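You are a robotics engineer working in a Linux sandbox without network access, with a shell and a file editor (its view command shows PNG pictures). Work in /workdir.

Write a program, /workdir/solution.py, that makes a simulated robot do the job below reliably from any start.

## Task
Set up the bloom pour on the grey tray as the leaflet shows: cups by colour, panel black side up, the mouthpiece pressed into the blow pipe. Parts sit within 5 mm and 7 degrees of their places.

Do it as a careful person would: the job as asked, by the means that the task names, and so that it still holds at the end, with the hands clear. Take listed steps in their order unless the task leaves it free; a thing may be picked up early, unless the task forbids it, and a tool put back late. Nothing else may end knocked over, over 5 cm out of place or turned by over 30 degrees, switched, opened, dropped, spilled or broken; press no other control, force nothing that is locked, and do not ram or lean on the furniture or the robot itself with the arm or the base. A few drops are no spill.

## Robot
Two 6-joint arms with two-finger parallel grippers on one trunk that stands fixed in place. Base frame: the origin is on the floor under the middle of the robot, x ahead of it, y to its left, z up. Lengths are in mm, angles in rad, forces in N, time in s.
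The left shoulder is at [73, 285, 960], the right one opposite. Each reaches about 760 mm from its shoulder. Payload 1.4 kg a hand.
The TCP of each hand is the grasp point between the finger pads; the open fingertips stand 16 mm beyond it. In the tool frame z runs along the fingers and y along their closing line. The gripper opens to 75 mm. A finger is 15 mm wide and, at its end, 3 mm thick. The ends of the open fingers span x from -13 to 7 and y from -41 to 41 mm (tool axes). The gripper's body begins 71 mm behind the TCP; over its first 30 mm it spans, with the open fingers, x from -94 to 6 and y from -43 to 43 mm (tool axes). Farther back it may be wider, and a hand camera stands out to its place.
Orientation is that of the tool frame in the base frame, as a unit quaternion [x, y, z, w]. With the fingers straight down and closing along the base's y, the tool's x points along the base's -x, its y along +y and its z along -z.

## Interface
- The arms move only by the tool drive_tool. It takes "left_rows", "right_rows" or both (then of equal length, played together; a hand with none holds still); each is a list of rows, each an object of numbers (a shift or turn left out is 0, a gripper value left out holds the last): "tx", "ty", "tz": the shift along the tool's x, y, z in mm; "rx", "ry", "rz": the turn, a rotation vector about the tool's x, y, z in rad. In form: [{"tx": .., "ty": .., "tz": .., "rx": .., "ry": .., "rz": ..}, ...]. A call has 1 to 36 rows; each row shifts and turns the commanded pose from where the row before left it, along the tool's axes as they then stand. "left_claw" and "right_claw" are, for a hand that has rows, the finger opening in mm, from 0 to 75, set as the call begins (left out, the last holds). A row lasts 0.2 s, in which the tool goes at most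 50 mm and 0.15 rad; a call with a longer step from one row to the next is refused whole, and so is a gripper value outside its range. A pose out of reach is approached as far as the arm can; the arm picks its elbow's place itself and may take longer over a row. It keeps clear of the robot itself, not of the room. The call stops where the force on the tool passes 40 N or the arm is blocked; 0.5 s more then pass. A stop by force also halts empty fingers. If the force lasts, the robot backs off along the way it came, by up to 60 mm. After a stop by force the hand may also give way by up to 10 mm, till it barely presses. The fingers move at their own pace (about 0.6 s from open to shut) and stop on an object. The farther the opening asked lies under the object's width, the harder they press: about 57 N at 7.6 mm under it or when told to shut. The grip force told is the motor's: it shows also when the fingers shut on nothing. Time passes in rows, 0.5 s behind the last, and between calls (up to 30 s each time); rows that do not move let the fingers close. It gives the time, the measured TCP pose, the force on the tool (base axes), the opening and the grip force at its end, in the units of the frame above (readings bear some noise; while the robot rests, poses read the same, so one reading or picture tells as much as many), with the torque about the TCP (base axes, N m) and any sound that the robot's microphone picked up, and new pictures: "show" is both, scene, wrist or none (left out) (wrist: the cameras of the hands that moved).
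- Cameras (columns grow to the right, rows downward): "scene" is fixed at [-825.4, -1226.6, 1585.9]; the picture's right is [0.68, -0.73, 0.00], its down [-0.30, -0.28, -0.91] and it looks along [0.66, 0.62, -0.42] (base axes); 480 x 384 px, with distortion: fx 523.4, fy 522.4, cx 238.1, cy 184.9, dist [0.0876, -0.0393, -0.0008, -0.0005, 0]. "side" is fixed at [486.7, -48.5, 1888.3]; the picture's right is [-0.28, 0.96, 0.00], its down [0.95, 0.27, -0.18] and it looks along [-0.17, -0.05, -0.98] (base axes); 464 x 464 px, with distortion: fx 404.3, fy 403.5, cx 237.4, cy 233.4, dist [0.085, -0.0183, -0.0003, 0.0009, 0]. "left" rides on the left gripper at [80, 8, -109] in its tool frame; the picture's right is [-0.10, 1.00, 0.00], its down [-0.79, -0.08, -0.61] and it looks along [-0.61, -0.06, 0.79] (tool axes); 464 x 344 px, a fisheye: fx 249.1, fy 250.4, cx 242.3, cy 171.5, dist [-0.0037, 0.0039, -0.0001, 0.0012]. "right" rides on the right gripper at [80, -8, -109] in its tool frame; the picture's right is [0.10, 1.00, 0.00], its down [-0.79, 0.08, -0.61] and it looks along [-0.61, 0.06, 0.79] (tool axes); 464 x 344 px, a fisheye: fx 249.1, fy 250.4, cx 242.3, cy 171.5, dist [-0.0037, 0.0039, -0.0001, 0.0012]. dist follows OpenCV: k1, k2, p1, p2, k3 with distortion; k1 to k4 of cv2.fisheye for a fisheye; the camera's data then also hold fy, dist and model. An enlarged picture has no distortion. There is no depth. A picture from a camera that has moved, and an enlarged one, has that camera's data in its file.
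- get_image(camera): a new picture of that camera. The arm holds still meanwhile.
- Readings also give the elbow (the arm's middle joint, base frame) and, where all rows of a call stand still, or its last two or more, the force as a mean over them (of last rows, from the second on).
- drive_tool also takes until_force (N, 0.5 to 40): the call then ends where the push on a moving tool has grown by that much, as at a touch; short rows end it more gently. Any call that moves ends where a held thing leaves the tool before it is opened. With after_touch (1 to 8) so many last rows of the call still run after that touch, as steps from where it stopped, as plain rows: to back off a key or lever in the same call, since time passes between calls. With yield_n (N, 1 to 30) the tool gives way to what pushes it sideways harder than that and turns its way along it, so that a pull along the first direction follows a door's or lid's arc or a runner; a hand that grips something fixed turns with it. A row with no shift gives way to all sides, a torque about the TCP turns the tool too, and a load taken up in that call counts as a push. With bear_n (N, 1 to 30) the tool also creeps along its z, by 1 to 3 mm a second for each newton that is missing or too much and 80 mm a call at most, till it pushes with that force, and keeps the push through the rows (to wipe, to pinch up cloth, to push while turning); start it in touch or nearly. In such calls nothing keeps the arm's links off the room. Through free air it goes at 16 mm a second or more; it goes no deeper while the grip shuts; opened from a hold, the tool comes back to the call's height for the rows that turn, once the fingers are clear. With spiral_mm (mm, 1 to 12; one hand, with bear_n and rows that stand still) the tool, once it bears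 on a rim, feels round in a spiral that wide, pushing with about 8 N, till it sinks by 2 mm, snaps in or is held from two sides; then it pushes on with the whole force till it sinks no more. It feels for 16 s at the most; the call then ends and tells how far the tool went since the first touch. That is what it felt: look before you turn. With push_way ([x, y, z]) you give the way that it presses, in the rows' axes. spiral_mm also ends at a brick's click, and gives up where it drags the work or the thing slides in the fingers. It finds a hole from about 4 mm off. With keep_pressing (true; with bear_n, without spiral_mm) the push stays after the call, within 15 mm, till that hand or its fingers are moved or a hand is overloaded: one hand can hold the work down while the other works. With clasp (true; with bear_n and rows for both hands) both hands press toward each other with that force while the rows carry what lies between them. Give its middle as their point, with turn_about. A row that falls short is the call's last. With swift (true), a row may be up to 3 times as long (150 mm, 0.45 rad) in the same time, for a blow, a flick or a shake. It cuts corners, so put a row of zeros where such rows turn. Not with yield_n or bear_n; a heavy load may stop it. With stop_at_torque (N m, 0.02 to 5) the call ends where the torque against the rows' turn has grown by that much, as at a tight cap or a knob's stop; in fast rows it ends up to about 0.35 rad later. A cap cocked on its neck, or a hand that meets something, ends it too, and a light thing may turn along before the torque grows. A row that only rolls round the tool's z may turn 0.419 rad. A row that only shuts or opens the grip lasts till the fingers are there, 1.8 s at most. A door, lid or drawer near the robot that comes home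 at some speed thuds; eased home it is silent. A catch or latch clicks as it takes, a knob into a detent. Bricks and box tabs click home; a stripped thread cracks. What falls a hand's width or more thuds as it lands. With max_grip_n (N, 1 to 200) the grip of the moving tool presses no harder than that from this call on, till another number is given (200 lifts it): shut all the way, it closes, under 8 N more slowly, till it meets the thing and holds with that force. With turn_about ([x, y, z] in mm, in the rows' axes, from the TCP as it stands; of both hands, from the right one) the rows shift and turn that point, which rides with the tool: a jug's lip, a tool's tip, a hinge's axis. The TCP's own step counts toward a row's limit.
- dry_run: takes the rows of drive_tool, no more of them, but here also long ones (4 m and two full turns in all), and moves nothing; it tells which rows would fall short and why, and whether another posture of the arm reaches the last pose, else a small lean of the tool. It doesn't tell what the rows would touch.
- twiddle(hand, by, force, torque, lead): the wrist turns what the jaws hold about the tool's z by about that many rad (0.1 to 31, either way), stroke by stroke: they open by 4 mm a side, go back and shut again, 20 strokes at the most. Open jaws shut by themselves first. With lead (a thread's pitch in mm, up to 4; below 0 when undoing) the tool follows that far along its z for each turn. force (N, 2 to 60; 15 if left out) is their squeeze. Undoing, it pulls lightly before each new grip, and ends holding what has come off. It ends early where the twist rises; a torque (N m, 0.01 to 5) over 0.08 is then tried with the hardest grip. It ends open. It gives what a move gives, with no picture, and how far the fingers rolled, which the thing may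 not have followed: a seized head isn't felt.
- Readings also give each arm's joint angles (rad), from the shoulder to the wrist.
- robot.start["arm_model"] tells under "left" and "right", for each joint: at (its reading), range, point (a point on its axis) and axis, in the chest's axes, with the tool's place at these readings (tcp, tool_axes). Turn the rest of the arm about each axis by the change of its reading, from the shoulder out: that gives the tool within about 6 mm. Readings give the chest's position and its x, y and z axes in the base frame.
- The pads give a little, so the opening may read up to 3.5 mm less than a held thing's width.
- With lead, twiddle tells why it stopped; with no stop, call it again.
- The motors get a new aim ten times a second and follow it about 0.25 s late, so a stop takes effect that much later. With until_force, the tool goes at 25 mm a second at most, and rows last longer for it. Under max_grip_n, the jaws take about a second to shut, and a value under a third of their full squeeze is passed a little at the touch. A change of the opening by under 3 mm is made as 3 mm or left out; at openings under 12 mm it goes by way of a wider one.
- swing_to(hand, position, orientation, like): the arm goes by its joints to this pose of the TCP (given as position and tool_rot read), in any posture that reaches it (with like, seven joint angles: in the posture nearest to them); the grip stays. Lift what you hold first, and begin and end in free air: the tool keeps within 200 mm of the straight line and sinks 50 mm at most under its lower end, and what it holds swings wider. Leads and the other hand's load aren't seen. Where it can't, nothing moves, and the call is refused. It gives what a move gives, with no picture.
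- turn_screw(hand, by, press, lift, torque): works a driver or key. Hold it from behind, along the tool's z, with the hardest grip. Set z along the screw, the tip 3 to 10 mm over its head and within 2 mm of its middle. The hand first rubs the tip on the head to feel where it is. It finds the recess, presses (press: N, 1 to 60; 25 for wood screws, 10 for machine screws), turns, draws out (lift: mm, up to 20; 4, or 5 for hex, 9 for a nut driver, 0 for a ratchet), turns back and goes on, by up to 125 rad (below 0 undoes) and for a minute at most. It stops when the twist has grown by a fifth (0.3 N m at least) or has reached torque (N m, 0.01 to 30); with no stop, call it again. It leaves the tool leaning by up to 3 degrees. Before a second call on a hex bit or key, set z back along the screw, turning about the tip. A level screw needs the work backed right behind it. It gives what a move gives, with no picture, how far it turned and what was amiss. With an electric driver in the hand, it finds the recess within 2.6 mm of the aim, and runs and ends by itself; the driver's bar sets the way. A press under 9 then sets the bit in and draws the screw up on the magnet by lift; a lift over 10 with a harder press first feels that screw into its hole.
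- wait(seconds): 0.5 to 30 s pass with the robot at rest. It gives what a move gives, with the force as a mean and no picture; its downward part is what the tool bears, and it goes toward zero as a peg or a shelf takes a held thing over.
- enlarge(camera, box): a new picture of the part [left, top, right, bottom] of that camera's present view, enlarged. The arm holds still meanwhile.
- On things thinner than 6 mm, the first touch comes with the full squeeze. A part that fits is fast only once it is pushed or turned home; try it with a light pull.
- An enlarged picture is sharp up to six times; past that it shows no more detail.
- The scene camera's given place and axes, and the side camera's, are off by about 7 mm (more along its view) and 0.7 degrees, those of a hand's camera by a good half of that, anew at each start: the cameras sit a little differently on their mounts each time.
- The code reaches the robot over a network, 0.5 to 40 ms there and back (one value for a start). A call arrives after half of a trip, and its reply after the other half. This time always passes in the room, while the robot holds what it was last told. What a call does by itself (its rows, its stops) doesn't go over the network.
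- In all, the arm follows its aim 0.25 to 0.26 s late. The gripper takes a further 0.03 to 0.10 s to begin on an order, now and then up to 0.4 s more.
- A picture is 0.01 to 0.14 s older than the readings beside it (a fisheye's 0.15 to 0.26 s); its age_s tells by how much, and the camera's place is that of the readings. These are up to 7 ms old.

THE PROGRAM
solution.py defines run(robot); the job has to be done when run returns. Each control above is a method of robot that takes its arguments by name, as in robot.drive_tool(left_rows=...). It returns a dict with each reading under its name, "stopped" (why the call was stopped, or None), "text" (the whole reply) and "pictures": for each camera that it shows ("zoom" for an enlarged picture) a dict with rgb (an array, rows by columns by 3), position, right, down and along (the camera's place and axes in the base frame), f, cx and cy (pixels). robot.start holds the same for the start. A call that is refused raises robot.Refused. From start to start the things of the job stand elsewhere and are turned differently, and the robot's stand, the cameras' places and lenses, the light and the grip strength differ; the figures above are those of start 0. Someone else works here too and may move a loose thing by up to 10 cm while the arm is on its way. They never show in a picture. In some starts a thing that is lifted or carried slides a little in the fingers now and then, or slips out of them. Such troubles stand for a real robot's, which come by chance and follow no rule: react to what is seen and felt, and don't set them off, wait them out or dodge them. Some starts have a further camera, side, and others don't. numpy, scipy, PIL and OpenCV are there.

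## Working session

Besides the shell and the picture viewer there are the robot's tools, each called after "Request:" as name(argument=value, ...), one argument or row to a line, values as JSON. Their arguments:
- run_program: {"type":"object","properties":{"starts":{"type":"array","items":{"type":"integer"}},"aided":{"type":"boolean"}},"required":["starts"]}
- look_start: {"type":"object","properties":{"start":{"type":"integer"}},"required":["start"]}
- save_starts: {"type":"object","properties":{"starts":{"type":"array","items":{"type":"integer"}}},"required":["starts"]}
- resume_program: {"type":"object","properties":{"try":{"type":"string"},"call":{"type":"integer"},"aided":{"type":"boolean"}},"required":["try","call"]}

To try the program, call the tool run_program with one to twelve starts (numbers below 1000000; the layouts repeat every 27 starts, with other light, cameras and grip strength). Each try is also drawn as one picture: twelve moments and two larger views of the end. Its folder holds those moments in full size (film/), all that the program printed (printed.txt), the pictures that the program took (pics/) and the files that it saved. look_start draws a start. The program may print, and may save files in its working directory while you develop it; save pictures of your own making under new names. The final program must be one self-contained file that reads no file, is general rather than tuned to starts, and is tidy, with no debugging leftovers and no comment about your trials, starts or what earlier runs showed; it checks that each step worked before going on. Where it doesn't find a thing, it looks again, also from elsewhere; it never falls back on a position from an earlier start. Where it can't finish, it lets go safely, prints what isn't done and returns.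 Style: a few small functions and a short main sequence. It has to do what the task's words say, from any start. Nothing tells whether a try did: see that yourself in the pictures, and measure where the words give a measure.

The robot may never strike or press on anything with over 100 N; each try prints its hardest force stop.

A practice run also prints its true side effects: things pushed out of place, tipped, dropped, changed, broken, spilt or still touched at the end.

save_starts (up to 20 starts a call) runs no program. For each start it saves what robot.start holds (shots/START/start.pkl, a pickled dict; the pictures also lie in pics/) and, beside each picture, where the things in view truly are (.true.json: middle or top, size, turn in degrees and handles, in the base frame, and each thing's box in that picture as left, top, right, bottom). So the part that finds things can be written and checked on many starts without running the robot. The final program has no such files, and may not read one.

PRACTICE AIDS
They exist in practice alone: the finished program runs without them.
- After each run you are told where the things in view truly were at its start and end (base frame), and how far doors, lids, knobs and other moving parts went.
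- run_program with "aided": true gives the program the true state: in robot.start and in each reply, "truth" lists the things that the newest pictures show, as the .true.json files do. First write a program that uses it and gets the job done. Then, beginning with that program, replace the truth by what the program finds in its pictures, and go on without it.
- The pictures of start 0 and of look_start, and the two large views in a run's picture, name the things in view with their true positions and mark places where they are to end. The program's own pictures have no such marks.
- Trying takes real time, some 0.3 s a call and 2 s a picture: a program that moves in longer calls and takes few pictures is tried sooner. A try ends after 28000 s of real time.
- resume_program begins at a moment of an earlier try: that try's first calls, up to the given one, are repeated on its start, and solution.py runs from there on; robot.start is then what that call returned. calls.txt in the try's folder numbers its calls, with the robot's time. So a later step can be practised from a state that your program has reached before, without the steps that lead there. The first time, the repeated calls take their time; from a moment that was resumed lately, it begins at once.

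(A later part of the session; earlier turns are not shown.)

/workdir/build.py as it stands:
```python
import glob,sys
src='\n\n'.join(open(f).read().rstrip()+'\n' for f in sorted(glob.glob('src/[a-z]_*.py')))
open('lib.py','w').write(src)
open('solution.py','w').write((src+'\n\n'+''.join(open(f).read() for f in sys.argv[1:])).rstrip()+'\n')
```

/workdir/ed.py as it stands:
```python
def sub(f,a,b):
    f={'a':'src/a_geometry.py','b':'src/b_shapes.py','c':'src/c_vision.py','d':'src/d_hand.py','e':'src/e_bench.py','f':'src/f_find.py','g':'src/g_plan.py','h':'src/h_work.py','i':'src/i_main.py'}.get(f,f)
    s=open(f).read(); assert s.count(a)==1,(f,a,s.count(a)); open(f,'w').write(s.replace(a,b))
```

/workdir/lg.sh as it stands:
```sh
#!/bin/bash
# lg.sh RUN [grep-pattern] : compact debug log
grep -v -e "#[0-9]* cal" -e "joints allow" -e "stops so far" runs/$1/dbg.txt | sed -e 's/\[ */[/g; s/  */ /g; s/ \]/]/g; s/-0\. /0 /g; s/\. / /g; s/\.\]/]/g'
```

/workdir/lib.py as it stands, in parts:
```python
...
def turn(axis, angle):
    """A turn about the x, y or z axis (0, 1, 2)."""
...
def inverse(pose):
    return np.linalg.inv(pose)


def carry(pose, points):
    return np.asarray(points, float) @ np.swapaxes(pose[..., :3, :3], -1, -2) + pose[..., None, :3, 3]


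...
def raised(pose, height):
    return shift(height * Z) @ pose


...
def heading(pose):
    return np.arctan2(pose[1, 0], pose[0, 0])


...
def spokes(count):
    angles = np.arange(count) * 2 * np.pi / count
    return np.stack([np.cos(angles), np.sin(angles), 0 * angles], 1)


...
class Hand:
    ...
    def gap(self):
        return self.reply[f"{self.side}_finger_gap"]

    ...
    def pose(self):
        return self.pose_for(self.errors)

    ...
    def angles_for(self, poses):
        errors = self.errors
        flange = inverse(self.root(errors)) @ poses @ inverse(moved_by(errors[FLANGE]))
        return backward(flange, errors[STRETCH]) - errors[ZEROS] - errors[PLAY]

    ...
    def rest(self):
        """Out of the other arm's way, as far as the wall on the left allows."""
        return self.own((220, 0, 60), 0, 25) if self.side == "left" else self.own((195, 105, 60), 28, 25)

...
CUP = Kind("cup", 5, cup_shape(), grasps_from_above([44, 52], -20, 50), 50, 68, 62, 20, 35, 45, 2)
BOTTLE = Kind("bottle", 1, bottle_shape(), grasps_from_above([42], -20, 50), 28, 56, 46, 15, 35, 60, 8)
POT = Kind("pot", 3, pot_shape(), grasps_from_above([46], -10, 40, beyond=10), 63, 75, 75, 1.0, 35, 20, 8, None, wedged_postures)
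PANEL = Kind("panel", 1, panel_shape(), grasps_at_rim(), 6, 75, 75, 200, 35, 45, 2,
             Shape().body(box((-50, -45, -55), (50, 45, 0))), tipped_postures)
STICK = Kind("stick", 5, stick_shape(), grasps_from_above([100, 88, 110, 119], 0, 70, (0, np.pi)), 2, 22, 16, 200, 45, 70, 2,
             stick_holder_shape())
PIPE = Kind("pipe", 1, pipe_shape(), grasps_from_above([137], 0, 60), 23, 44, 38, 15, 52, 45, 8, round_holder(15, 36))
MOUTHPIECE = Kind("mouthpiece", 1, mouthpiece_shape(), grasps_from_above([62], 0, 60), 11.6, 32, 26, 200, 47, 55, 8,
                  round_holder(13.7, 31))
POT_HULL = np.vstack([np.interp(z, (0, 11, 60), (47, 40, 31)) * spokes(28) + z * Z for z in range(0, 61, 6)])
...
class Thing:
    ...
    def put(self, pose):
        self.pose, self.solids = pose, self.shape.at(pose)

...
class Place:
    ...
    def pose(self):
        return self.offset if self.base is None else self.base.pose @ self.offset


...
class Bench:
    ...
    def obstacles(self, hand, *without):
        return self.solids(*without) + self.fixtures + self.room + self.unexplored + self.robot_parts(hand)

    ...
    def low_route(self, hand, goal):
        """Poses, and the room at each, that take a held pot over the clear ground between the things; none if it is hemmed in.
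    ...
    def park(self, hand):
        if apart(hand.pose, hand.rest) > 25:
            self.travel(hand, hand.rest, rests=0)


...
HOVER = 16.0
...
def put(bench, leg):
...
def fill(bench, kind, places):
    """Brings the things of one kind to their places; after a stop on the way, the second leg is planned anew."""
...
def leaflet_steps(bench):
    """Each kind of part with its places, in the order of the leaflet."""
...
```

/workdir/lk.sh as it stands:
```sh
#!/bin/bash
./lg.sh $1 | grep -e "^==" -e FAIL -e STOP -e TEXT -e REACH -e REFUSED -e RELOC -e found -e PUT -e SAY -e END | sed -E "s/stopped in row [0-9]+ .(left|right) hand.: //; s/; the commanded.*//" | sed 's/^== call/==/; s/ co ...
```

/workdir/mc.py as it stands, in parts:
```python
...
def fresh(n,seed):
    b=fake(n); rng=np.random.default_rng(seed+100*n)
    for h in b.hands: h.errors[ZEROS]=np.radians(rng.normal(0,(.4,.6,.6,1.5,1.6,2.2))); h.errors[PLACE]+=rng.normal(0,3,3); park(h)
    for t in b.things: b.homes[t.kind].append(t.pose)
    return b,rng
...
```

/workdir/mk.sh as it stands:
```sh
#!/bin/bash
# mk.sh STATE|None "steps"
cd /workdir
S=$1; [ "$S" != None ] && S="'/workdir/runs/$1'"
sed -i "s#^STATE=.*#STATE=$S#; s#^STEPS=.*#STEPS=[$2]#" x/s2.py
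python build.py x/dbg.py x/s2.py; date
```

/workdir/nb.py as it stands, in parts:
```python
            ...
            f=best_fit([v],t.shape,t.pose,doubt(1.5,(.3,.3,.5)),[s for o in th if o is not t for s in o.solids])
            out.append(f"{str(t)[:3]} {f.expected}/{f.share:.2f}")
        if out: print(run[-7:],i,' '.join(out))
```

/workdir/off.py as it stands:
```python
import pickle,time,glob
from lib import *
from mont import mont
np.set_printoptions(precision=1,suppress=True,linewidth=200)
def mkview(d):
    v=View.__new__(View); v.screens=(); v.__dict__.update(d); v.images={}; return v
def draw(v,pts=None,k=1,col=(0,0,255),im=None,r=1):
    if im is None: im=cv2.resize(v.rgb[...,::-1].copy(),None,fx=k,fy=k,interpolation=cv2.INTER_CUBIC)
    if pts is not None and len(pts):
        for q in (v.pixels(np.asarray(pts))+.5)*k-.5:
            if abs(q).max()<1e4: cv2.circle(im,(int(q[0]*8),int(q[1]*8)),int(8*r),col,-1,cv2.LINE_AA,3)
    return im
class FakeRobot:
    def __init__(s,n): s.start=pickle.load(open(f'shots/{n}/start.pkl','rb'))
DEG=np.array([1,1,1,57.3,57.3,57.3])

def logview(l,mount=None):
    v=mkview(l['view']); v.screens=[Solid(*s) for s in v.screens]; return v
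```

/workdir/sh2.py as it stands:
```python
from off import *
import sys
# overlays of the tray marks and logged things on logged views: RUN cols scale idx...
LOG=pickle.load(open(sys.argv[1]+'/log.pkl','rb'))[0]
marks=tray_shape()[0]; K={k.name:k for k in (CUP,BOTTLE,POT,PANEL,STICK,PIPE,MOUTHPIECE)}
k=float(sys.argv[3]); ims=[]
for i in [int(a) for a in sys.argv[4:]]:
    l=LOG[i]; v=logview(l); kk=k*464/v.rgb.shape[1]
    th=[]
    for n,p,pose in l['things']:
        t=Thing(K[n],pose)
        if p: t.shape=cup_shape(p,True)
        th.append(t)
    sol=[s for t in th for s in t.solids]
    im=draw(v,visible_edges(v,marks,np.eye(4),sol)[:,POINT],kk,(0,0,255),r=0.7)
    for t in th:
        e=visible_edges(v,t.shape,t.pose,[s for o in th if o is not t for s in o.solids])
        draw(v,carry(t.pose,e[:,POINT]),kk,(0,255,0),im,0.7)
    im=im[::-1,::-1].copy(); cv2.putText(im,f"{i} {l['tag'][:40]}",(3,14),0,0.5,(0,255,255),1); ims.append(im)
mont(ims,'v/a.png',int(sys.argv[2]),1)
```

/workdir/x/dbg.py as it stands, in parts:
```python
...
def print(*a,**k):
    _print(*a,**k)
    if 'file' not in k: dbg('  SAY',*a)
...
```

```bash
cd /workdir && cat > e8.py <<'E'
from ed import sub
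sub('e','''POT_HULL = np.vstack([np.interp(z, (0, 11, 60), (47, 40, 31)) * spokes(28) + z * Z for z in range(0, 61, 6)])
KINDS = (POT, CUP, BOTTLE, PANEL, PIPE, STICK, MOUTHPIECE)
''','''KINDS = (POT, CUP, BOTTLE, PANEL, PIPE, STICK, MOUTHPIECE)


def wall_points(heights, radii):
    return np.vstack([np.interp(z, heights, radii) * spokes(28) + z * Z for z in range(0, heights[-1] + 1, 6)])


# The kinds that stand by themselves: points all over their wall, and the least room (mm) in which they are carried low.
CARRIED_LOW = {POT: (wall_points((0, 11, 60), (47, 40, 31)), 2), CUP: (wall_points((0, 48), (19, 25.5)), 8),
               BOTTLE: (wall_points((0, 54, 84), (14, 14, 4)), 8)}
''')
sub('e','''        """Poses, and the room at each, that take a held pot over the clear ground between the things; none if it is hemmed in.

        A tapered pot pops out of the fingers when it slides, and from this height it lands on its feet.
        """
''','''        """Poses, and the room at each, that take the held thing over the clear ground between the others; none if it is hemmed in.

        If it slips out of the fingers at this height, it lands on its feet.
        """
        wall, least_room = CARRIED_LOW[hand.held.kind]
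''')
sub('e','cells + POT.lift * Z','cells + hand.held.kind.lift * Z')
sub('e','''obstacles, hull = self.obstacles(hand, hand.held), carry(hand.hold, POT_HULL)''','''obstacles, load = self.obstacles(hand, hand.held), carry(hand.hold, wall)''')
sub('e','obstacles, hull) for part','obstacles, load) for part')
sub('e','room[way[2:]].min() > 2:','room[way[2:]].min() > least_room:')
sub('e','hand.held.kind is POT and (way','hand.held.kind in CARRIED_LOW and (way')
E
python e8.py && python build.py && cat > lr2.py <<'E'
from mc import *
import lib,resource
def job(n):
    b,rng=fresh(n,0); out=[]
    def bring(b,leg):
        h,t=leg.hand,leg.thing; h.angles=h.angles_for(raised(leg.rest@leg.take,35)); h.held,h.hold=t,inverse(leg.grasp); h.reply=dict(h.reply); h.reply[h.side+'_finger_gap']=t.kind.width
        t0=time.time(); w=b.low_route(h,raised(leg.place.pose@leg.leave,leg.place.depth+HOVER)); dt=time.time()-t0
        if w:
            q=h.angles_for(w[0]); jump=np.abs(np.diff(np.vstack([h.angles,q]),axis=0)).max()
        out.append(f"{str(t)[:3]} "+(f"n{len(w[0])} m{w[1].min():.0f} w{(w[1]<11).sum()} j{jump:.2f}" if w else 'HIGH'))
        h.held=None; park(h); t.put(leg.place.pose@turn(2,heading(leg.leave@inverse(leg.grasp)))); t.place=leg.place; return True
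    lib.bring=bring
    for k in (0,1): lib.fill(b,*leaflet_steps(b)[k])
    print(n,*out,resource.getrusage(0).ru_maxrss//1024,sep=' | ',flush=True)
for n in sys.argv[1:]: job(int(n))
E
(python lr2.py 0 1 2 3 4 5 6 7 > /tmp/l1 2>&1 &  python lr2.py 8 9 10 13 14 15 16 19 > /tmp/l2 2>&1; wait; cat /tmp/l1 /tmp/l2 | cut -c1-220)
```

```text
0 | pur n33 m15 w0 j0.14 | yel n39 m14 w0 j0.07 | bla n46 m15 w0 j0.14 | whi n52 m16 w0 j0.10 | whi n18 m13 w0 j0.13 | pin n6 m16 w0 j0.23 | pin n35 m13 w0 j0.07 | bot HIGH | 213
1 | pur n33 m15 w0 j0.09 | yel n39 m15 w0 j0.14 | bla n45 m15 w0 j0.08 | pin n42 m11 w0 j0.09 | whi n51 m13 w0 j0.07 | bot n40 m13 w0 j0.06 | 213
2 | yel n37 m15 w0 j0.09 | pur n33 m15 w0 j0.12 | bla n45 m15 w0 j0.13 | whi n37 m16 w0 j0.08 | whi n20 m13 w0 j0.09 | pin n6 m16 w0 j0.14 | pin n39 m13 w0 j0.06 | bot n53 m13 w0 j0.13 | 215
3 | pur n33 m15 w0 j0.13 | yel n29 m11 w0 j0.10 | pin HIGH | bla n45 m15 w0 j0.12 | whi n47 m16 w0 j0.13 | whi n14 m13 w0 j0.29 | bot n53 m13 w0 j0.08 | 244
4 | pur n33 m15 w0 j0.09 | yel n39 m15 w0 j0.14 | bla n45 m15 w0 j0.08 | pin n42 m13 w0 j0.08 | whi n53 m13 w0 j0.07 | bot n40 m13 w0 j0.07 | 244
5 | pur n33 m15 w0 j0.14 | yel n39 m14 w0 j0.07 | bla n46 m15 w0 j0.15 | whi n39 m11 w0 j0.08 | whi n23 m13 w0 j0.07 | pin n7 m16 w0 j0.08 | pin n35 m13 w0 j0.08 | bot HIGH | 246
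6 | pur n33 m15 w0 j0.10 | yel n28 m15 w0 j0.04 | bla n45 m15 w0 j0.08 | whi n55 m13 w0 j0.07 | pin n44 m12 w0 j0.11 | bot n53 m12 w0 j0.14 | 246
7 | yel n32 m15 w0 j0.13 | pur n33 m15 w0 j0.07 | pin n42 m13 w0 j0.10 | bla n46 m15 w0 j0.09 | whi n18 m16 w0 j0.07 | whi n50 m13 w0 j0.07 | bot n54 m13 w0 j0.09 | 247
8 | pur n34 m15 w0 j0.08 | yel n28 m15 w0 j0.05 | bla n46 m15 w0 j0.09 | pin n42 m13 w0 j0.07 | whi n51 m13 w0 j0.08 | bot n52 m13 w0 j0.12 | 174
9 | yel n31 m15 w0 j0.11 | pur n33 m15 w0 j0.07 | pin n42 m13 w0 j0.09 | bla n45 m15 w0 j0.10 | whi n52 m13 w0 j0.10 | bot n52 m9 w1 j0.13 | 183
10 | pur n33 m15 w0 j0.14 | yel n39 m14 w0 j0.07 | bla n46 m15 w0 j0.14 | pin n8 m16 w0 j0.08 | pin n33 m13 w0 j0.09 | whi n31 m16 w0 j0.06 | whi n24 m13 w0 j0.07 | bot n40 m14 w0 j0.10 | 238
13 | pur n33 m15 w0 j0.09 | yel n39 m15 w0 j0.08 | bla n45 m15 w0 j0.13 | pin n12 m16 w0 j0.07 | pin n26 m13 w0 j0.07 | whi n32 m16 w0 j0.07 | whi n23 m13 w0 j0.08 | bot n56 m12 w0 j0.09 | 241
14 | pur n33 m15 w0 j0.09 | yel n28 m15 w0 j0.05 | bla n45 m15 w0 j0.08 | pin n42 m12 w0 j0.09 | whi n52 m13 w0 j0.14 | bot n53 m14 w0 j0.20 | 241
15 | yel n34 m13 w0 j0.10 | pin n45 m13 w0 j0.09 | pur n35 m14 w0 j0.10 | whi n52 m15 w0 j0.10 | bla n49 m13 w0 j0.11 | bot n52 m14 w0 j0.07 | 241
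16 | pur n33 m15 w0 j0.10 | yel n29 m13 w0 j0.09 | whi HIGH | pin n42 m13 w0 j0.06 | bla n49 m13 w0 j0.07 | bot n54 m11 w1 j0.13 | 241
19 | yel n37 m15 w0 j0.08 | pur n33 m15 w0 j0.08 | bla n45 m15 w0 j0.13 | pin n42 m12 w0 j0.18 | whi n27 m16 w0 j0.06 | whi n33 m13 w0 j0.13 | bot n56 m11 w0 j0.09 | 241
```

```bash
cd /workdir && ./mk.sh None ""
```

```text
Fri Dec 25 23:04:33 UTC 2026
```

Request:
run_program(
  starts=[20,21,22,23],
  aided=false,
)

```text
start 20: the program ran to its end; ended at 1659 s after 1594 calls; force stops 0; side effects: none; picture: runs/077_start20/film.png
truly, at the start (base frame, mm): stand pot middle [442.0, 237.0, 759.0], turned -130.0 degrees; stand pot middle [442.0, 362.0, 759.0], turned 180.0 degrees; primed oval panel middle [267.0, 302.0, 787.0], turned -90.0 degrees; mixing stick middle [483.0, -195.0, 794.0], turned 0.0 degrees; lidded black paint cup middle [292.0, -308.0, 754.0], turned -90.0 degrees; lidded white paint cup middle [197.0, -389.0, 754.0], turned -176.0 degrees; stand pot middle [387.0, -300.0, 759.0], turned -80.0 degrees; lidded pink paint cup middle [217.0, -308.0, 754.0], turned -90.0 degrees; mixing stick middle [483.0, -318.0, 794.0], turned 0.0 degrees; mixing stick middle [483.0, -236.0, 794.0], turned 0.0 degrees; lidded yellow paint cup middle [196.0, -222.0, 754.0], turned 60.0 degrees; mixing stick middle [483.0, -359.0, 794.0], turned 0.0 degrees; lidded purple paint cup middle [277.0, -223.0, 754.0], turned -157.0 degrees; activator bottle middle [273.0, -389.0, 771.0], turned -91.0 degrees; short blow pipe middle [377.0, -395.0, 802.0], turned 180.0 degrees; mixing stick middle [483.0, -277.0, 794.0], turned 0.0 degrees
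truly, at the end (base frame, mm): stand pot middle [346.0, -4.0, 764.0], turned -132.0 degrees; stand pot middle [259.0, 49.0, 764.0], turned 135.0 degrees; primed oval panel middle [294.0, -2.0, 797.0], turned -93.0 degrees; mixing stick middle [455.0, 125.0, 803.0], turned 89.0 degrees; lidded black paint cup middle [454.0, 122.0, 759.0], turned -91.0 degrees; lidded white paint cup middle [455.0, 59.0, 759.0], turned -90.0 degrees; stand pot middle [260.0, -57.0, 764.0], turned -125.0 degrees; lidded pink paint cup middle [453.0, -66.0, 759.0], turned 92.0 degrees; mixing stick middle [453.0, -127.0, 803.0], turned 90.0 degrees; mixing stick middle [456.0, 62.0, 803.0], turned 90.0 degrees; lidded yellow paint cup middle [454.0, -130.0, 759.0], turned 90.0 degrees; mixing stick middle [453.0, -63.0, 803.0], turned 92.0 degrees; lidded purple paint cup middle [453.0, -4.0, 759.0], turned -90.0 degrees; activator bottle middle [378.0, 125.0, 776.0], turned 170.0 degrees; short blow pipe middle [378.0, -135.0, 807.0], turned 179.0 degrees; mixing stick middle [452.0, 0.0, 803.0], turned 90.0 degrees
things have been moved near the white cup
things have been moved near the pot
The bloom pour is set up.
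real 1594 cpu 157 rss 407

start 21: the program ran to its end; ended at 1236 s after 996 calls; force stops 0; side effects: none; picture: runs/077_start21/film.png
truly, at the start (base frame, mm): stand pot middle [442.0, 237.0, 759.0], turned -130.0 degrees; stand pot middle [490.0, 386.0, 759.0], turned -105.0 degrees; primed oval panel middle [267.0, 302.0, 787.0], turned -90.0 degrees; mixing stick middle [483.0, -195.0, 794.0], turned 0.0 degrees; lidded black paint cup middle [292.0, -308.0, 754.0], turned -90.0 degrees; lidded white paint cup middle [256.0, -378.0, 754.0], turned 83.0 degrees; stand pot middle [387.0, -300.0, 759.0], turned -80.0 degrees; lidded pink paint cup middle [196.0, -310.0, 754.0], turned -178.0 degrees; mixing stick middle [483.0, -318.0, 794.0], turned 0.0 degrees; mixing stick middle [483.0, -236.0, 794.0], turned 0.0 degrees; lidded yellow paint cup middle [204.0, -240.0, 754.0], turned 19.0 degrees; mixing stick middle [483.0, -359.0, 794.0], turned 0.0 degrees; lidded purple paint cup middle [292.0, -228.0, 754.0], turned -90.0 degrees; activator bottle middle [332.0, -406.0, 771.0], turned 64.0 degrees; short blow pipe middle [377.0, -395.0, 802.0], turned 180.0 degrees; mixing stick middle [483.0, -277.0, 794.0], turned 0.0 degrees
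truly, at the end (base frame, mm): stand pot middle [346.0, -2.0, 764.0], turned -129.0 degrees; stand pot middle [260.0, 52.0, 764.0], turned 74.0 degrees; primed oval panel middle [358.0, 86.0, 779.0], turned -99.0 degrees; mixing stick middle [484.0, -195.0, 794.0], turned 0.0 degrees; lidded black paint cup middle [454.0, 125.0, 759.0], turned -90.0 degrees; lidded white paint cup middle [456.0, 63.0, 759.0], turned -91.0 degrees; stand pot middle [261.0, -54.0, 764.0], turned -125.0 degrees; lidded pink paint cup middle [455.0, -63.0, 759.0], turned -90.0 degrees; mixing stick middle [484.0, -318.0, 794.0], turned 0.0 degrees; mixing stick middle [484.0, -236.0, 794.0], turned 0.0 degrees; lidded yellow paint cup middle [454.0, -128.0, 759.0], turned 90.0 degrees; mixing stick middle [484.0, -359.0, 794.0], turned 0.0 degrees; lidded purple paint cup middle [455.0, -1.0, 759.0], turned -90.0 degrees; activator bottle middle [370.0, 232.0, 743.0], turned 176.0 degrees; short blow pipe middle [377.0, -395.0, 802.0], turned 180.0 degrees; mixing stick middle [484.0, -277.0, 794.0], turned 0.0 degrees
the black cup was not lifted
Giving up: the panel was not found again
Not done: panel, stick, pipe, mouthpiece
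real 1203 cpu 219 rss 380

start 22: the program ran to its end; ended at 1742 s after 1632 calls; force stops 0; side effects: none; picture: runs/077_start22/film.png
truly, at the start (base frame, mm): stand pot middle [567.0, 329.0, 759.0], turned -171.0 degrees; stand pot middle [542.0, 462.0, 759.0], turned 180.0 degrees; primed oval panel middle [367.0, 402.0, 787.0], turned -90.0 degrees; mixing stick middle [583.0, -95.0, 794.0], turned 0.0 degrees; lidded black paint cup middle [392.0, -208.0, 754.0], turned -90.0 degrees; lidded white paint cup middle [317.0, -288.0, 754.0], turned -90.0 degrees; stand pot middle [487.0, -200.0, 759.0], turned -80.0 degrees; lidded pink paint cup middle [317.0, -208.0, 754.0], turned -90.0 degrees; mixing stick middle [583.0, -218.0, 794.0], turned 0.0 degrees; mixing stick middle [583.0, -136.0, 794.0], turned 0.0 degrees; lidded yellow paint cup middle [317.0, -128.0, 754.0], turned -90.0 degrees; mixing stick middle [583.0, -259.0, 794.0], turned 0.0 degrees; lidded purple paint cup middle [392.0, -128.0, 754.0], turned -90.0 degrees; activator bottle middle [388.0, -301.0, 771.0], turned 37.0 degrees; short blow pipe middle [477.0, -295.0, 802.0], turned 180.0 degrees; mixing stick middle [583.0, -177.0, 794.0], turned 0.0 degrees
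truly, at the end (base frame, mm): stand pot middle [446.0, 96.0, 764.0], turned -80.0 degrees; stand pot middle [360.0, 150.0, 764.0], turned 135.0 degrees; primed oval panel middle [393.0, 98.0, 797.0], turned -89.0 degrees; mixing stick middle [507.0, 73.0, 766.0], turned -9.0 degrees; lidded black paint cup middle [506.0, 116.0, 758.0], turned -17.0 degrees; lidded white paint cup middle [560.0, 158.0, 764.0], turned -57.0 degrees; stand pot middle [360.0, 42.0, 764.0], turned -126.0 degrees; lidded pink paint cup middle [555.0, 33.0, 759.0], turned -89.0 degrees; mixing stick middle [584.0, -218.0, 794.0], turned 0.0 degrees; mixing stick middle [584.0, -136.0, 794.0], turned 0.0 degrees; lidded yellow paint cup middle [637.0, -8.0, 747.0], turned 62.0 degrees; mixing stick middle [584.0, -259.0, 794.0], turned 0.0 degrees; lidded purple paint cup middle [555.0, 96.0, 759.0], turned -90.0 degrees; activator bottle middle [477.0, 226.0, 776.0], turned 129.0 degrees; short blow pipe middle [477.0, -295.0, 802.0], turned 180.0 degrees; mixing stick middle [541.0, -76.0, 753.0], turned -105.0 degrees
the left arm cannot reach
things have been moved near the stick
things have been moved near the stick
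things have been moved near the stick
things have been moved near the stick
the left arm cannot reach
the stick was not lifted
things have been moved near the stick
things have been moved near the stick
things have been moved near the stick
the left arm cannot reach
things have been moved near the stick
the stick does not go into its place
things have been moved near the stick
things have been moved near the stick
things have been moved near the stick
things have been moved near the stick
things have been moved near the stick
things have been moved near the stick
Giving up: not every stick sits in its place
Not done: stick, pipe, mouthpiece
real 1637 cpu 164 rss 412

start 23: the program ran to its end; ended at 536 s after 442 calls; force stops 0; side effects: none; picture: runs/077_start23/film.png
truly, at the start (base frame, mm): stand pot middle [464.0, 236.0, 759.0], turned 80.0 degrees; stand pot middle [442.0, 362.0, 759.0], turned 180.0 degrees; primed oval panel middle [267.0, 302.0, 787.0], turned -90.0 degrees; mixing stick middle [483.0, -195.0, 794.0], turned 0.0 degrees; lidded black paint cup middle [292.0, -308.0, 754.0], turned -90.0 degrees; lidded white paint cup middle [206.0, -379.0, 754.0], turned 121.0 degrees; stand pot middle [387.0, -300.0, 759.0], turned -80.0 degrees; lidded pink paint cup middle [209.0, -298.0, 754.0], turned 32.0 degrees; mixing stick middle [483.0, -318.0, 794.0], turned 0.0 degrees; mixing stick middle [483.0, -236.0, 794.0], turned 0.0 degrees; lidded yellow paint cup middle [206.0, -210.0, 754.0], turned 171.0 degrees; mixing stick middle [483.0, -359.0, 794.0], turned 0.0 degrees; lidded purple paint cup middle [292.0, -228.0, 754.0], turned -90.0 degrees; activator bottle middle [419.0, -419.0, 771.0], turned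 90.0 degrees; short blow pipe middle [377.0, -395.0, 802.0], turned -180.0 degrees; mixing stick middle [483.0, -277.0, 794.0], turned 0.0 degrees
truly, at the end (base frame, mm): stand pot middle [464.0, 236.0, 759.0], turned 80.0 degrees; stand pot middle [442.0, 362.0, 759.0], turned -180.0 degrees; primed oval panel middle [267.0, 302.0, 787.0], turned -90.0 degrees; mixing stick middle [483.0, -195.0, 794.0], turned 0.0 degrees; lidded black paint cup middle [454.0, 123.0, 759.0], turned -90.0 degrees; lidded white paint cup middle [454.0, 59.0, 759.0], turned 90.0 degrees; stand pot middle [387.0, -300.0, 759.0], turned -80.0 degrees; lidded pink paint cup middle [453.0, -66.0, 759.0], turned -91.0 degrees; mixing stick middle [483.0, -318.0, 794.0], turned 0.0 degrees; mixing stick middle [483.0, -236.0, 794.0], turned 0.0 degrees; lidded yellow paint cup middle [455.0, -129.0, 759.0], turned -90.0 degrees; mixing stick middle [483.0, -359.0, 794.0], turned 0.0 degrees; lidded purple paint cup middle [454.0, -4.0, 759.0], turned -90.0 degrees; activator bottle middle [419.0, -419.0, 771.0], turned 90.0 degrees; short blow pipe middle [377.0, -395.0, 802.0], turned -180.0 degrees; mixing stick middle [483.0, -277.0, 794.0], turned 0.0 degrees
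things have been moved near the yellow cup
things have been moved near the black cup
things have been moved near the white cup
things have been moved near the white cup
Giving up: not every bottle sits in its place
Not done: bottle, pot, panel, stick, pipe, mouthpiece
real 592 cpu 153 rss 433
```

```bash
cd /workdir && ./lk.sh 077_start21 900 | tail -6 | cut -c1-420; awk '/^== call.*panel/{p=1} p' runs/077_start21/dbg.txt | cut -c1-150 | head -44
```

```text
== 586 t632 right pot [44.6 -296.9] -> [-82 -54 5] c15 y90 p10 h 56; P [1 0.1];
== 644 t704 left pot [147.9 389.1] -> [-82 54 5] c26 y59 p40 h 54; RELOCATE pot; found pot [-74.7 60.5 10.3]; P [14.7 7.7];
== 773 t818 left pot [-74.7 60.5] -> [-82 54 5] c7 y-44 p8 h 56; STOP 805 the held thing left the tool; P [2.2 0.1];
== 840 t880 right panel [-74.9 304.9] -> [-50 0 65] c37 y23 p69 h 3; RELOCATE panel; found panel [-26.8 20 64.8]; P [30.6 9.9];
== 925 t977 right panel [-26.8 20] -> [-50 0 65] c23 y-13 p69 h 3; RELOCATE panel; SAY Giving up: the panel was not found again; SAY Not done: panel, stick, pipe, mouthpiece; SAY real 1203 cpu 219 rss 380;

== call 840 t880 right panel [-74.9 304.9] -> [-50.   0.  65.] cost 37 yaw 23 pitch 69 h 3
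  grip 75 -> 74.9 0.0N z 293.1
  #133 cal r 64/0.66 [ 1.9  3.9 -2.   0.6 -0.3  0.4]
  #133 cal2 r 92/0.67 [ 0.8  1.  -1.4  0.4  0.4  0.2]
  #133 refit panel 359/0.74 [ 0.9 -2.  -0.5  0.2 -0.  -0.2] -> [-74.  302.9  54. ] yaw -1 lean 0.2 
  creep 23mm n14  [-1.8 -1.2 -1.1] w4.5 f2 
  creep 40mm n8  [-0.2 -0.   1.1] w6.3 f8 
  #134 refit panel 147/0.78 [-2.   1.7  3.3  0.5 -0.1  0.8] -> [-76.  304.6  57.3] yaw 0 lean 0.7 
  creep 35mm n10  [0.2 1.  1.2] w4.5 f8 
  grip 0 -> 5.2 55.5N z 105.1
  took 5.2 55.5N z 105
  creep 35mm n7  [-0.5 -0.5  1.7] w1.9 f4 
  #136 cal l 313/0.62 [ 0.4  3.  -1.5  0.3  0.   0.1]
  #136 hold 326/0.87 [-2.4 -0.4  3.7  0.1 -0.7 -0. ] 
  creep 8mm n3  [-1.  -0.4 -0.9] w0.8 f5 
  #138 cal l 329/0.59 [-0.2  0.3 -0.1  0.   0.  -0.1]
  #138 hold 329/0.89 [0.4 0.  0.7 0.1 0.1 0.2] 
  creep 2mm n4  [-0.1 -0.3 -0.7] w1.1 f2 
  creep 1mm n1  [0.6 0.  1.2] w0.8 f5 
  creep 2mm n1  [1.2 0.2 1.9] w0.7 f4 
  grip 75 -> 74.9 0.0N z 134.9
  creep 54mm n8  [-0.5 -0.2  0.1] w2.1 f2 
  creep 22mm n4  [-0.  -0.2  0.7] w2.7 f4 
  #140 cal l 261/0.51 [-2.4  0.2 -0.2  0.1  0.2 -0.2]
  #140 refit panel 81/0.17 [ 15.4  -1.7   0.1   0.   -0.  -27.3] -> [-50.   0.  65.] yaw -1 lean 0.0 
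  RELOCATE panel
  #141 cal l 200/0.70 [ 0.3  2.3 -0.7  0.2  0.1  0.2]
  #141 refit panel 55/0.24 [ 14.9  -2.1   1.3   0.   -0.1 -28.1] -> [-50.   0.  65.] yaw -1 lean 0.0 
  #142 cal l 211/0.69 [ 0.5  1.3 -0.1  0.1 -0.1  0.1]
  #142 refit panel 116/0.29 [11.2 20.1 -2.2  0.  -0.1  4.3] -> [-50.   0.  65.] yaw -1 lean 0.0 
  #142 refit panel 343/0.88 [-0.   0.  -0.1  0.1 -0.   0. ] -> [-26.8  20.   64.8] yaw -10 lean 0.1 
  found panel [-26.8  20.   64.8]
  PUT panel misfit [30.6  9.9]
== call 925 t977 right panel [-26.8  20. ] -> [-50.   0.  65.] cost 23 yaw -13 pitch 69 h 3
  grip 75 -> 74.9 0.0N z 291.8
  #144 cal r 78/0.71 [ 0.1  0.9  0.7  0.1 -0.1  0.1]
  #144 cal2 r 465/0.62 [ 1.2  0.8 -1.3  0.2  0.1  0. ]
  #144 refit panel 306/0.72 [ 0.8 -0.7 -0.2  0.1  0.  -0.9] -> [-26.2  19.2  64.7] yaw -11 lean 0.2 
  creep 6mm n2  [1.4 0.2 1.1] w2.0 f4 
  creep 40mm n7  [-0.4 -0.4 -0.1] w3.2 f5 
  #145 refit panel 145/0.67 [-0.1  0.7  0.9  0.1 -0.1 -0.2] -> [-26.2  19.8  65.6] yaw -11 lean 0.3 
  creep 52mm n8  [ 0.5 -0.1  1.2] w1.5 f5 
  grip 0 -> 0.0 38.8N z 131.9
  took 0.0 38.8N z 132
```

```bash
cd /workdir && ./lk.sh 077_start22 900 | awk '/panel/{p=1} p' | cut -c1-380 | head -14; ./lk.sh 077_start23 900 | cut -c1-300
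```

```text
== 780 t750 right panel [-75.3 304.9] -> [-50 0 65] c19 y-27 p75 h 3; P [3.3 0.4];
== 849 t824 left stick [139.8 -192.1] -> [111.2 126.1 7.8] c28 y0 p60 h 88; SAY the left arm cannot reach; RELOCATE stick; found stick [130 -196.4 0.2];
== 968 t923 left stick [130 -196.4] -> [111.3 127 7.5] c38 y1 p59 h 88; SAY things have been moved near the stick;
== 974 t937 right stick [128.7 -207.3] -> [111.7 -126.1 8.2] c16 y-4 p64 h 110; RELOCATE stick; found stick [128.6 -194.8 -0]; SAY things have been moved near the stick;
== 982 t951 left stick [128.6 -194.8] -> [111.3 127 7.5] c19 y-1 p55 h 100; RELOCATE stick; found stick [134.4 -192.9 0.2]; SAY things have been moved near the stick;
== 991 t968 left stick [134.4 -192.9] -> [111.3 127 7.5] c16 y-1 p48 h 88; RELOCATE stick; found stick [134.2 -195.3 0.5]; SAY things have been moved near the stick;
== 1000 t986 left stick [134.2 -195.3] -> [111.3 127 7.5] c18 y-0 p47 h 100; creep 66mm n0 FAIL [-41.4 0.9 51.4] w0.0 f12 ; creep 65mm n0 FAIL [-41.7 1.1 49.9] w0.0 f3 ; creep 30mm n0 FAIL [-19.7 0.1 22.6] w0.0 f3 ; SAY the left arm cannot reach;
== 1018 t1002 left stick [137.9 -198.2] -> [112.6 0.7 7.9] c16 y1 p59 h 100; SAY the stick was not lifted;
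== 1066 t1034 left stick [136.9 -201.8] -> [111.3 127 7.5] c33 y2 p53 h 88; RELOCATE stick; found stick [132.8 -194.6 0.1]; SAY things have been moved near the stick;
== 1075 t1055 left stick [132.8 -194.6] -> [111.3 127 7.5] c22 y-1 p55 h 110; SAY things have been moved near the stick;
== 1081 t1067 left stick [138.3 -200.2] -> [112.6 0.7 7.9] c19 y2 p60 h 110; RELOCATE stick; found stick [132.5 -194.9 -0.2]; SAY things have been moved near the stick;
== 1090 t1088 left stick [132.5 -194.9] -> [111.3 127 7.5] c23 y-1 p46 h 110; creep 65mm n0 FAIL [-40.1 2.1 51.5] w0.0 f12 ; creep 66mm n0 FAIL [-39.9 1.9 52.7] w0.0 f1 ; creep 31mm n0 FAIL [-18.1 0.9 25.3] w0.0 f1 ; SAY the left arm cannot reach;
== 1110 t1106 left stick [139.3 -196.9] -> [112.6 0.7 7.9] c19 y2 p58 h 119; SAY things have been moved near the stick;
== 1116 t1123 right stick [139.6 -274] -> [111.7 -126.1 8.2] c17 y-0 p40 h 110; creep 9mm n28 FAIL [3.7 2.4 4.2] w4.1 f4 ; RELOCATE stick; found stick [110.2 -125 8.4]; P [3.3 3.9];

== 34 t143 right yellow cup [-136.3 -207.2] -> [112 -126 5] c8 y-10 p0 h 52; RELOCATE yellow cup; found yellow cup [-136.2 -207.2 -0.2]; SAY things have been moved near the yellow cup;
== 42 t164 right purple cup [-50.2 -225.2] -> [112 0 5] c9 y44 p10 h 52; P [0.8 0.4];
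== 118 t219 right yellow cup [-136.2 -207.2] -> [112 -126 5] c9 y5 p10 h 52; P [1.3 0.1];
== 173 t270 right black cup [-50.1 -305] -> [112 126 5] c12 y59 p30 h 52; RELOCATE black cup; found black cup [-6 -217.9 -0.5]; SAY things have been moved near the black cup;
== 183 t288 left black cup [-6 -217.9] -> [112 126 5] c11 y-64 p30 h 52; P [0.8 0.2];
== 252 t339 right pink cup [-133.1 -295] -> [112 -63 5] c16 y32 p10 h 44; P [0.5 0.6];
== 308 t393 right white cup [-135.8 -375.8] -> [10 75 5] c11 y1 p0 h 52; RELOCATE white cup; found white cup [-136.3 -376 0]; SAY things have been moved near the white cup;
== 316 t409 right white cup [-136.3 -376] -> [-40 -225 0] c10 y1 p0 h 44; RELOCATE white cup; found white cup [-136.8 -375.8 0.4]; SAY things have been moved near the white cup;
== 324 t423 right white cup [-136.8 -375.8] -> [-15 75 5] c11 y1 p10 h 52; P [2.4 0.2];
== 386 t475 left white cup [-13.6 76.8] -> [112 63 5] c8 y-83 p0 h 52; P [0.7 0.3]; SAY Giving up: not every bottle sits in its place; SAY Not done: bottle, pot, panel, stick, pipe, mouthpiece; SAY real 592 cpu 153 rss 433;
```

```bash
cd /workdir && awk '/^== call 849/{p=1} p' runs/077_start22/dbg.txt | cut -c1-150 | head -42; awk '/^== call 925/{p=1} p' runs/077_start21/dbg.txt | cut -c1-150 | sed -n 11,20p; awk '/^== call 34 /{p=1} p' runs/077_start23/dbg.txt | cut -c1-150 | head -9;  awk '/^== call 308 /{p=1} p' runs/077_start23/dbg.txt | cut -c1-150 | head -8
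```

```text
== call 849 t824 left stick [ 139.8 -192.1] -> [111.2 126.1   7.8] cost 28 yaw 0 pitch 60 h 88
  grip 22 -> 22.4 0.0N z 293.9
  #107 cal l 74/0.67 [-0.7 -0.  -0.7  0.1  0.1 -0. ]
  #107 cal2 l 346/0.81 [-1.  -0.5 -0.3 -0.  -0.   0. ]
  #107 refit stick 130/0.82 [ 0.2  0.  -0.2 -0.1  0.4  0. ] -> [ 140.3 -191.8    0.1] yaw 0 lean 0.4 
  creep 5mm n2  [-1.1 -1.  -0.7] w4.3 f9 
  creep 66mm n15  [-1.  -0.6  0.8] w2.4 f12 
  #108 refit stick 71/0.99 [ 0.3 -0.1 -0.1 -0.3  0.8 -0.2] -> [ 140.9 -192.6    1.4] yaw 0 lean 0.8 
  creep 2mm n2  [-0.2  1.5 -0.5] w1.5 f12 
  grip 0 -> 1.1 56.8N z 88.9
  took 1.1 56.8N z 89
  creep 45mm n14  [-0.8 -0.2 -0.5] w1.0 f3 
  #110 cal l 85/0.91 [ 0.  -1.3  0.9 -0.1 -0.1 -0.1]
  #110 cal2 l 607/0.81 [-0.5  0.4 -0.5 -0.1  0.  -0.2]
  #110 refit black cup 170/0.84 [ 0.6  0.7 -0.4  0.   0.  -1.3] -> [111.8 126.8   4.4] yaw -2 lean 0.1 
  #110 hold 111/0.87 [ 0.   0.1  0.  -0.   0.2 -0.1] 
  creep 14mm n10  [ 0.6 -0.4 -0. ] w1.7 f7 
  #112 cal l 80/0.84 [-1.2 -0.1  0.2 -0.1  0.2  0.1]
  #112 cal2 l 675/0.80 [-0.5 -0.1 -0.5  0.   0.   0.1]
  #112 refit black cup 194/0.82 [-0.5  0.2  0.1  0.   0.  -0.4] -> [111.3 127.1   4.5] yaw -2 lean 0.1 
  #112 hold 116/0.91 [-0.   0.  -0.  -0.2  0.  -0.1] 
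  creep 4mm n12  [-0.4  0.  -0.5] w1.8 f11 
  creep 8mm n16  [ 0.7 -0.7 -0.4] w2.7 f2 
  creep 42mm n14  [-0.1 -1.4  2.2] w1.5 f4 
  grip 16 -> 15.9 0.1N z 96.2
  creep 0mm n2  [0. 0. 0.] w0.0 f2 
  creep 35mm n12  [-0.1 -0.9 -0.3] w3.7 f10 
  SAY the left arm cannot reach
  grip 22 -> 21.9 0.0N z 113.2
  RELOCATE stick
  #113 cal l 200/0.75 [ 2.4 -0.   1.1 -0.1 -0.3  0.1]
  #113 refit stick 61/0.69 [-10.   -5.    0.7   9.7  -8.3   0. ] -> [ 130.  -196.4    0.2] yaw -1 lean 12.8 
  found stick [ 130.  -196.4    0.2]
== call 968 t923 left stick [ 130.  -196.4] -> [111.3 127.    7.5] cost 38 yaw 1 pitch 59 h 88
  grip 22 -> 21.9 0.1N z 294.9
  #115 cal l 72/0.66 [-0.3  0.2 -0.1  0.1  0.  -0. ]
  #115 cal2 l 377/0.77 [-0.6 -0.4 -0.5 -0.  -0.   0. ]
  #115 refit stick 126/0.62 [ -1.4 -11.    0.2  -9.5 -15.6  -1.9] -> [ 128.7 -207.3   -1.6] yaw -4 lean 23.6 
  SAY things have been moved near the stick
== call 974 t937 right stick [ 128.7 -207.3] -> [ 111.7 -126.1    8.2] cost 16 yaw -4 pitch 64 h 110
  grip 22 -> 22.1 0.0N z 289.8
  #117 cal r 126/0.79 [ 0.2 -0.1 -0.6 -0.  -0.  -0. ]
  took 0.0 38.8N z 132
  grip 75 -> 74.9 0.2N z 131.9
  creep 53mm n9  [-0.6 -0.3 -0.7] w1.8 f3 
  creep 23mm n6  [-2.7 -0.6 -2.2] w5.7 f4 
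  #147 cal r 84/0.79 [ 0.6  0.8  0.9  0.1 -0.2  0.1]
  #147 cal2 r 512/0.66 [ 1.4  0.6 -1.1  0.1  0.1 -0.1]
  #147 refit panel 62/0.17 [-3.5 -4.1 -0.4 -0.3 -0.1 31.3] -> [-26.2  19.8  65.6] yaw -11 lean 0.3 
  RELOCATE panel
  #148 cal l 191/0.59 [-0.3  0.9 -0.4  0.1  0.1  0. ]
  #148 refit panel 10/0.04 [ 5.4  1.2 -0.2  0.  -0.   0.3] -> [-26.2  19.8  65.6] yaw -11 lean 0.3 
== call 34 t143 right yellow cup [-136.3 -207.2] -> [ 112. -126.    5.] cost 8 yaw -10 pitch 0 h 52
  grip 68 -> 68.0 0.1N z 289.3
  #17 cal r 333/0.78 [ 0.2 -0.3 -0.1 -0.  -0.1  0. ]
  #17 refit yellow cup 109/0.50 [ 0.2 -0.9  0.6  0.  -0.   0.1] -> [-136.3 -207.2   -0.6] yaw 80 lean 0.0 
  RELOCATE yellow cup
  #18 cal r 476/0.82 [-2.5  0.3 -0.8  0.   0.4  0. ]
  #18 refit yellow cup 143/0.97 [-0.   0.   0.2 -0.   0.   0.1] -> [-136.2 -207.2   -0.2] yaw 80 lean 0.0 
  found yellow cup [-136.2 -207.2   -0.2]
  SAY things have been moved near the yellow cup
== call 308 t393 right white cup [-135.8 -375.8] -> [10. 75.  5.] cost 11 yaw 1 pitch 0 h 52
  grip 68 -> 68.0 0.0N z 289.7
  #69 cal r 170/0.69 [ 0.2 -0.2 -0.1 -0.  -0.   0. ]
  #69 cal2 r 403/0.66 [-0.1 -0.6 -0.5 -0.1  0.   0. ]
  #69 refit white cup 82/0.49 [ 0.2 -0.   0.2  0.   0.  -0.2] -> [-135.8 -375.8   -0.7] yaw 31 lean 0.0 
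  RELOCATE white cup
  #70 cal r 329/0.79 [-0.4 -0.1 -0.3 -0.   0.1  0. ]
  #70 refit white cup 101/0.94 [-0.   0.   0.3 -0.  -0.   0.1] -> [-136.3 -376.     0. ] yaw 31 lean 0.0 
```

```bash
cd /workdir && python sh2.py runs/077_start21 3 1.0 132 135 137 139 141 143 145 146 148
```

```text
(no output)
```

View /workdir/v/a.png

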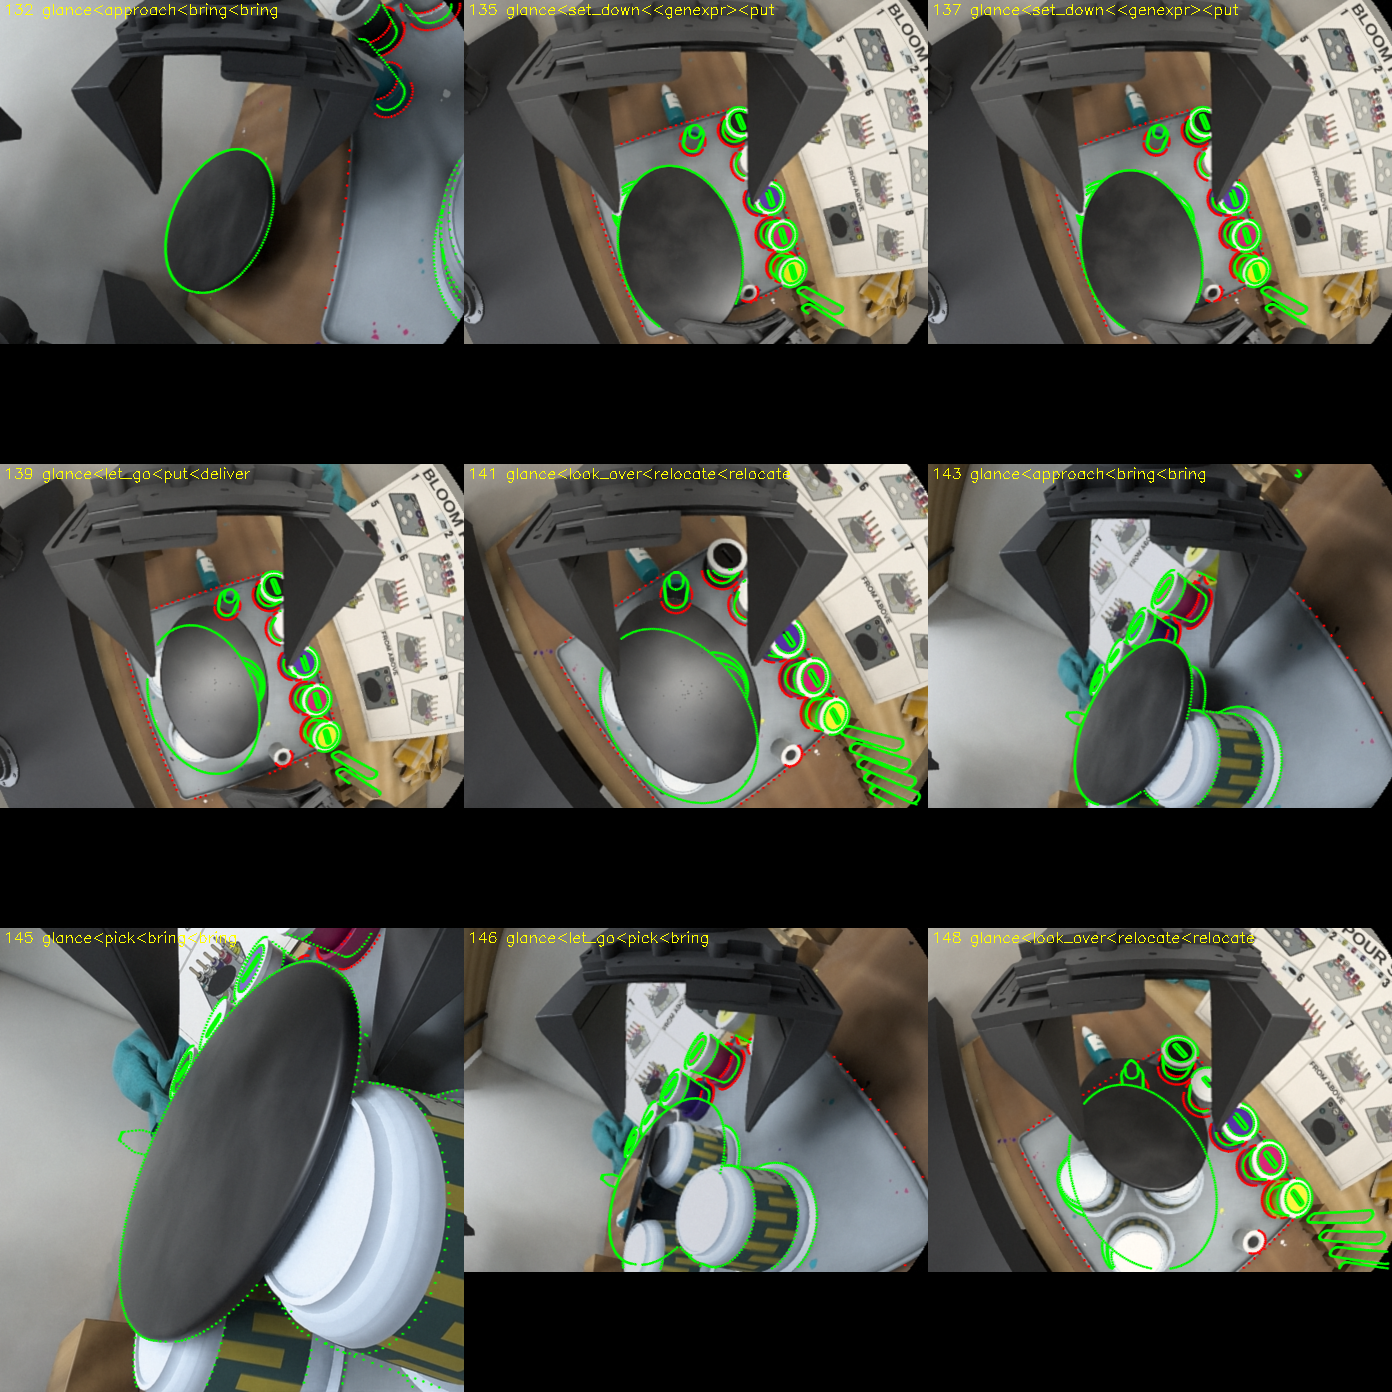

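Request:
save_starts(
  starts=[20,21,22,23,24,25,26],
)

```text
shots/20: start.pkl, pics/000_scene.true.json, pics/000_right.true.json, pics/000_left.true.json, pics/000_side.true.json
shots/21: start.pkl, pics/000_scene.true.json, pics/000_right.true.json, pics/000_left.true.json, pics/000_side.true.json
shots/22: start.pkl, pics/000_scene.true.json, pics/000_right.true.json, pics/000_left.true.json, pics/000_side.true.json
shots/23: start.pkl, pics/000_scene.true.json, pics/000_right.true.json, pics/000_left.true.json, pics/000_side.true.json
shots/24: start.pkl, pics/000_scene.true.json, pics/000_right.true.json, pics/000_left.true.json, pics/000_side.true.json
shots/25: start.pkl, pics/000_scene.true.json, pics/000_right.true.json, pics/000_left.true.json, pics/000_side.true.json
shots/26: start.pkl, pics/000_scene.true.json, pics/000_right.true.json, pics/000_left.true.json, pics/000_side.true.json
```

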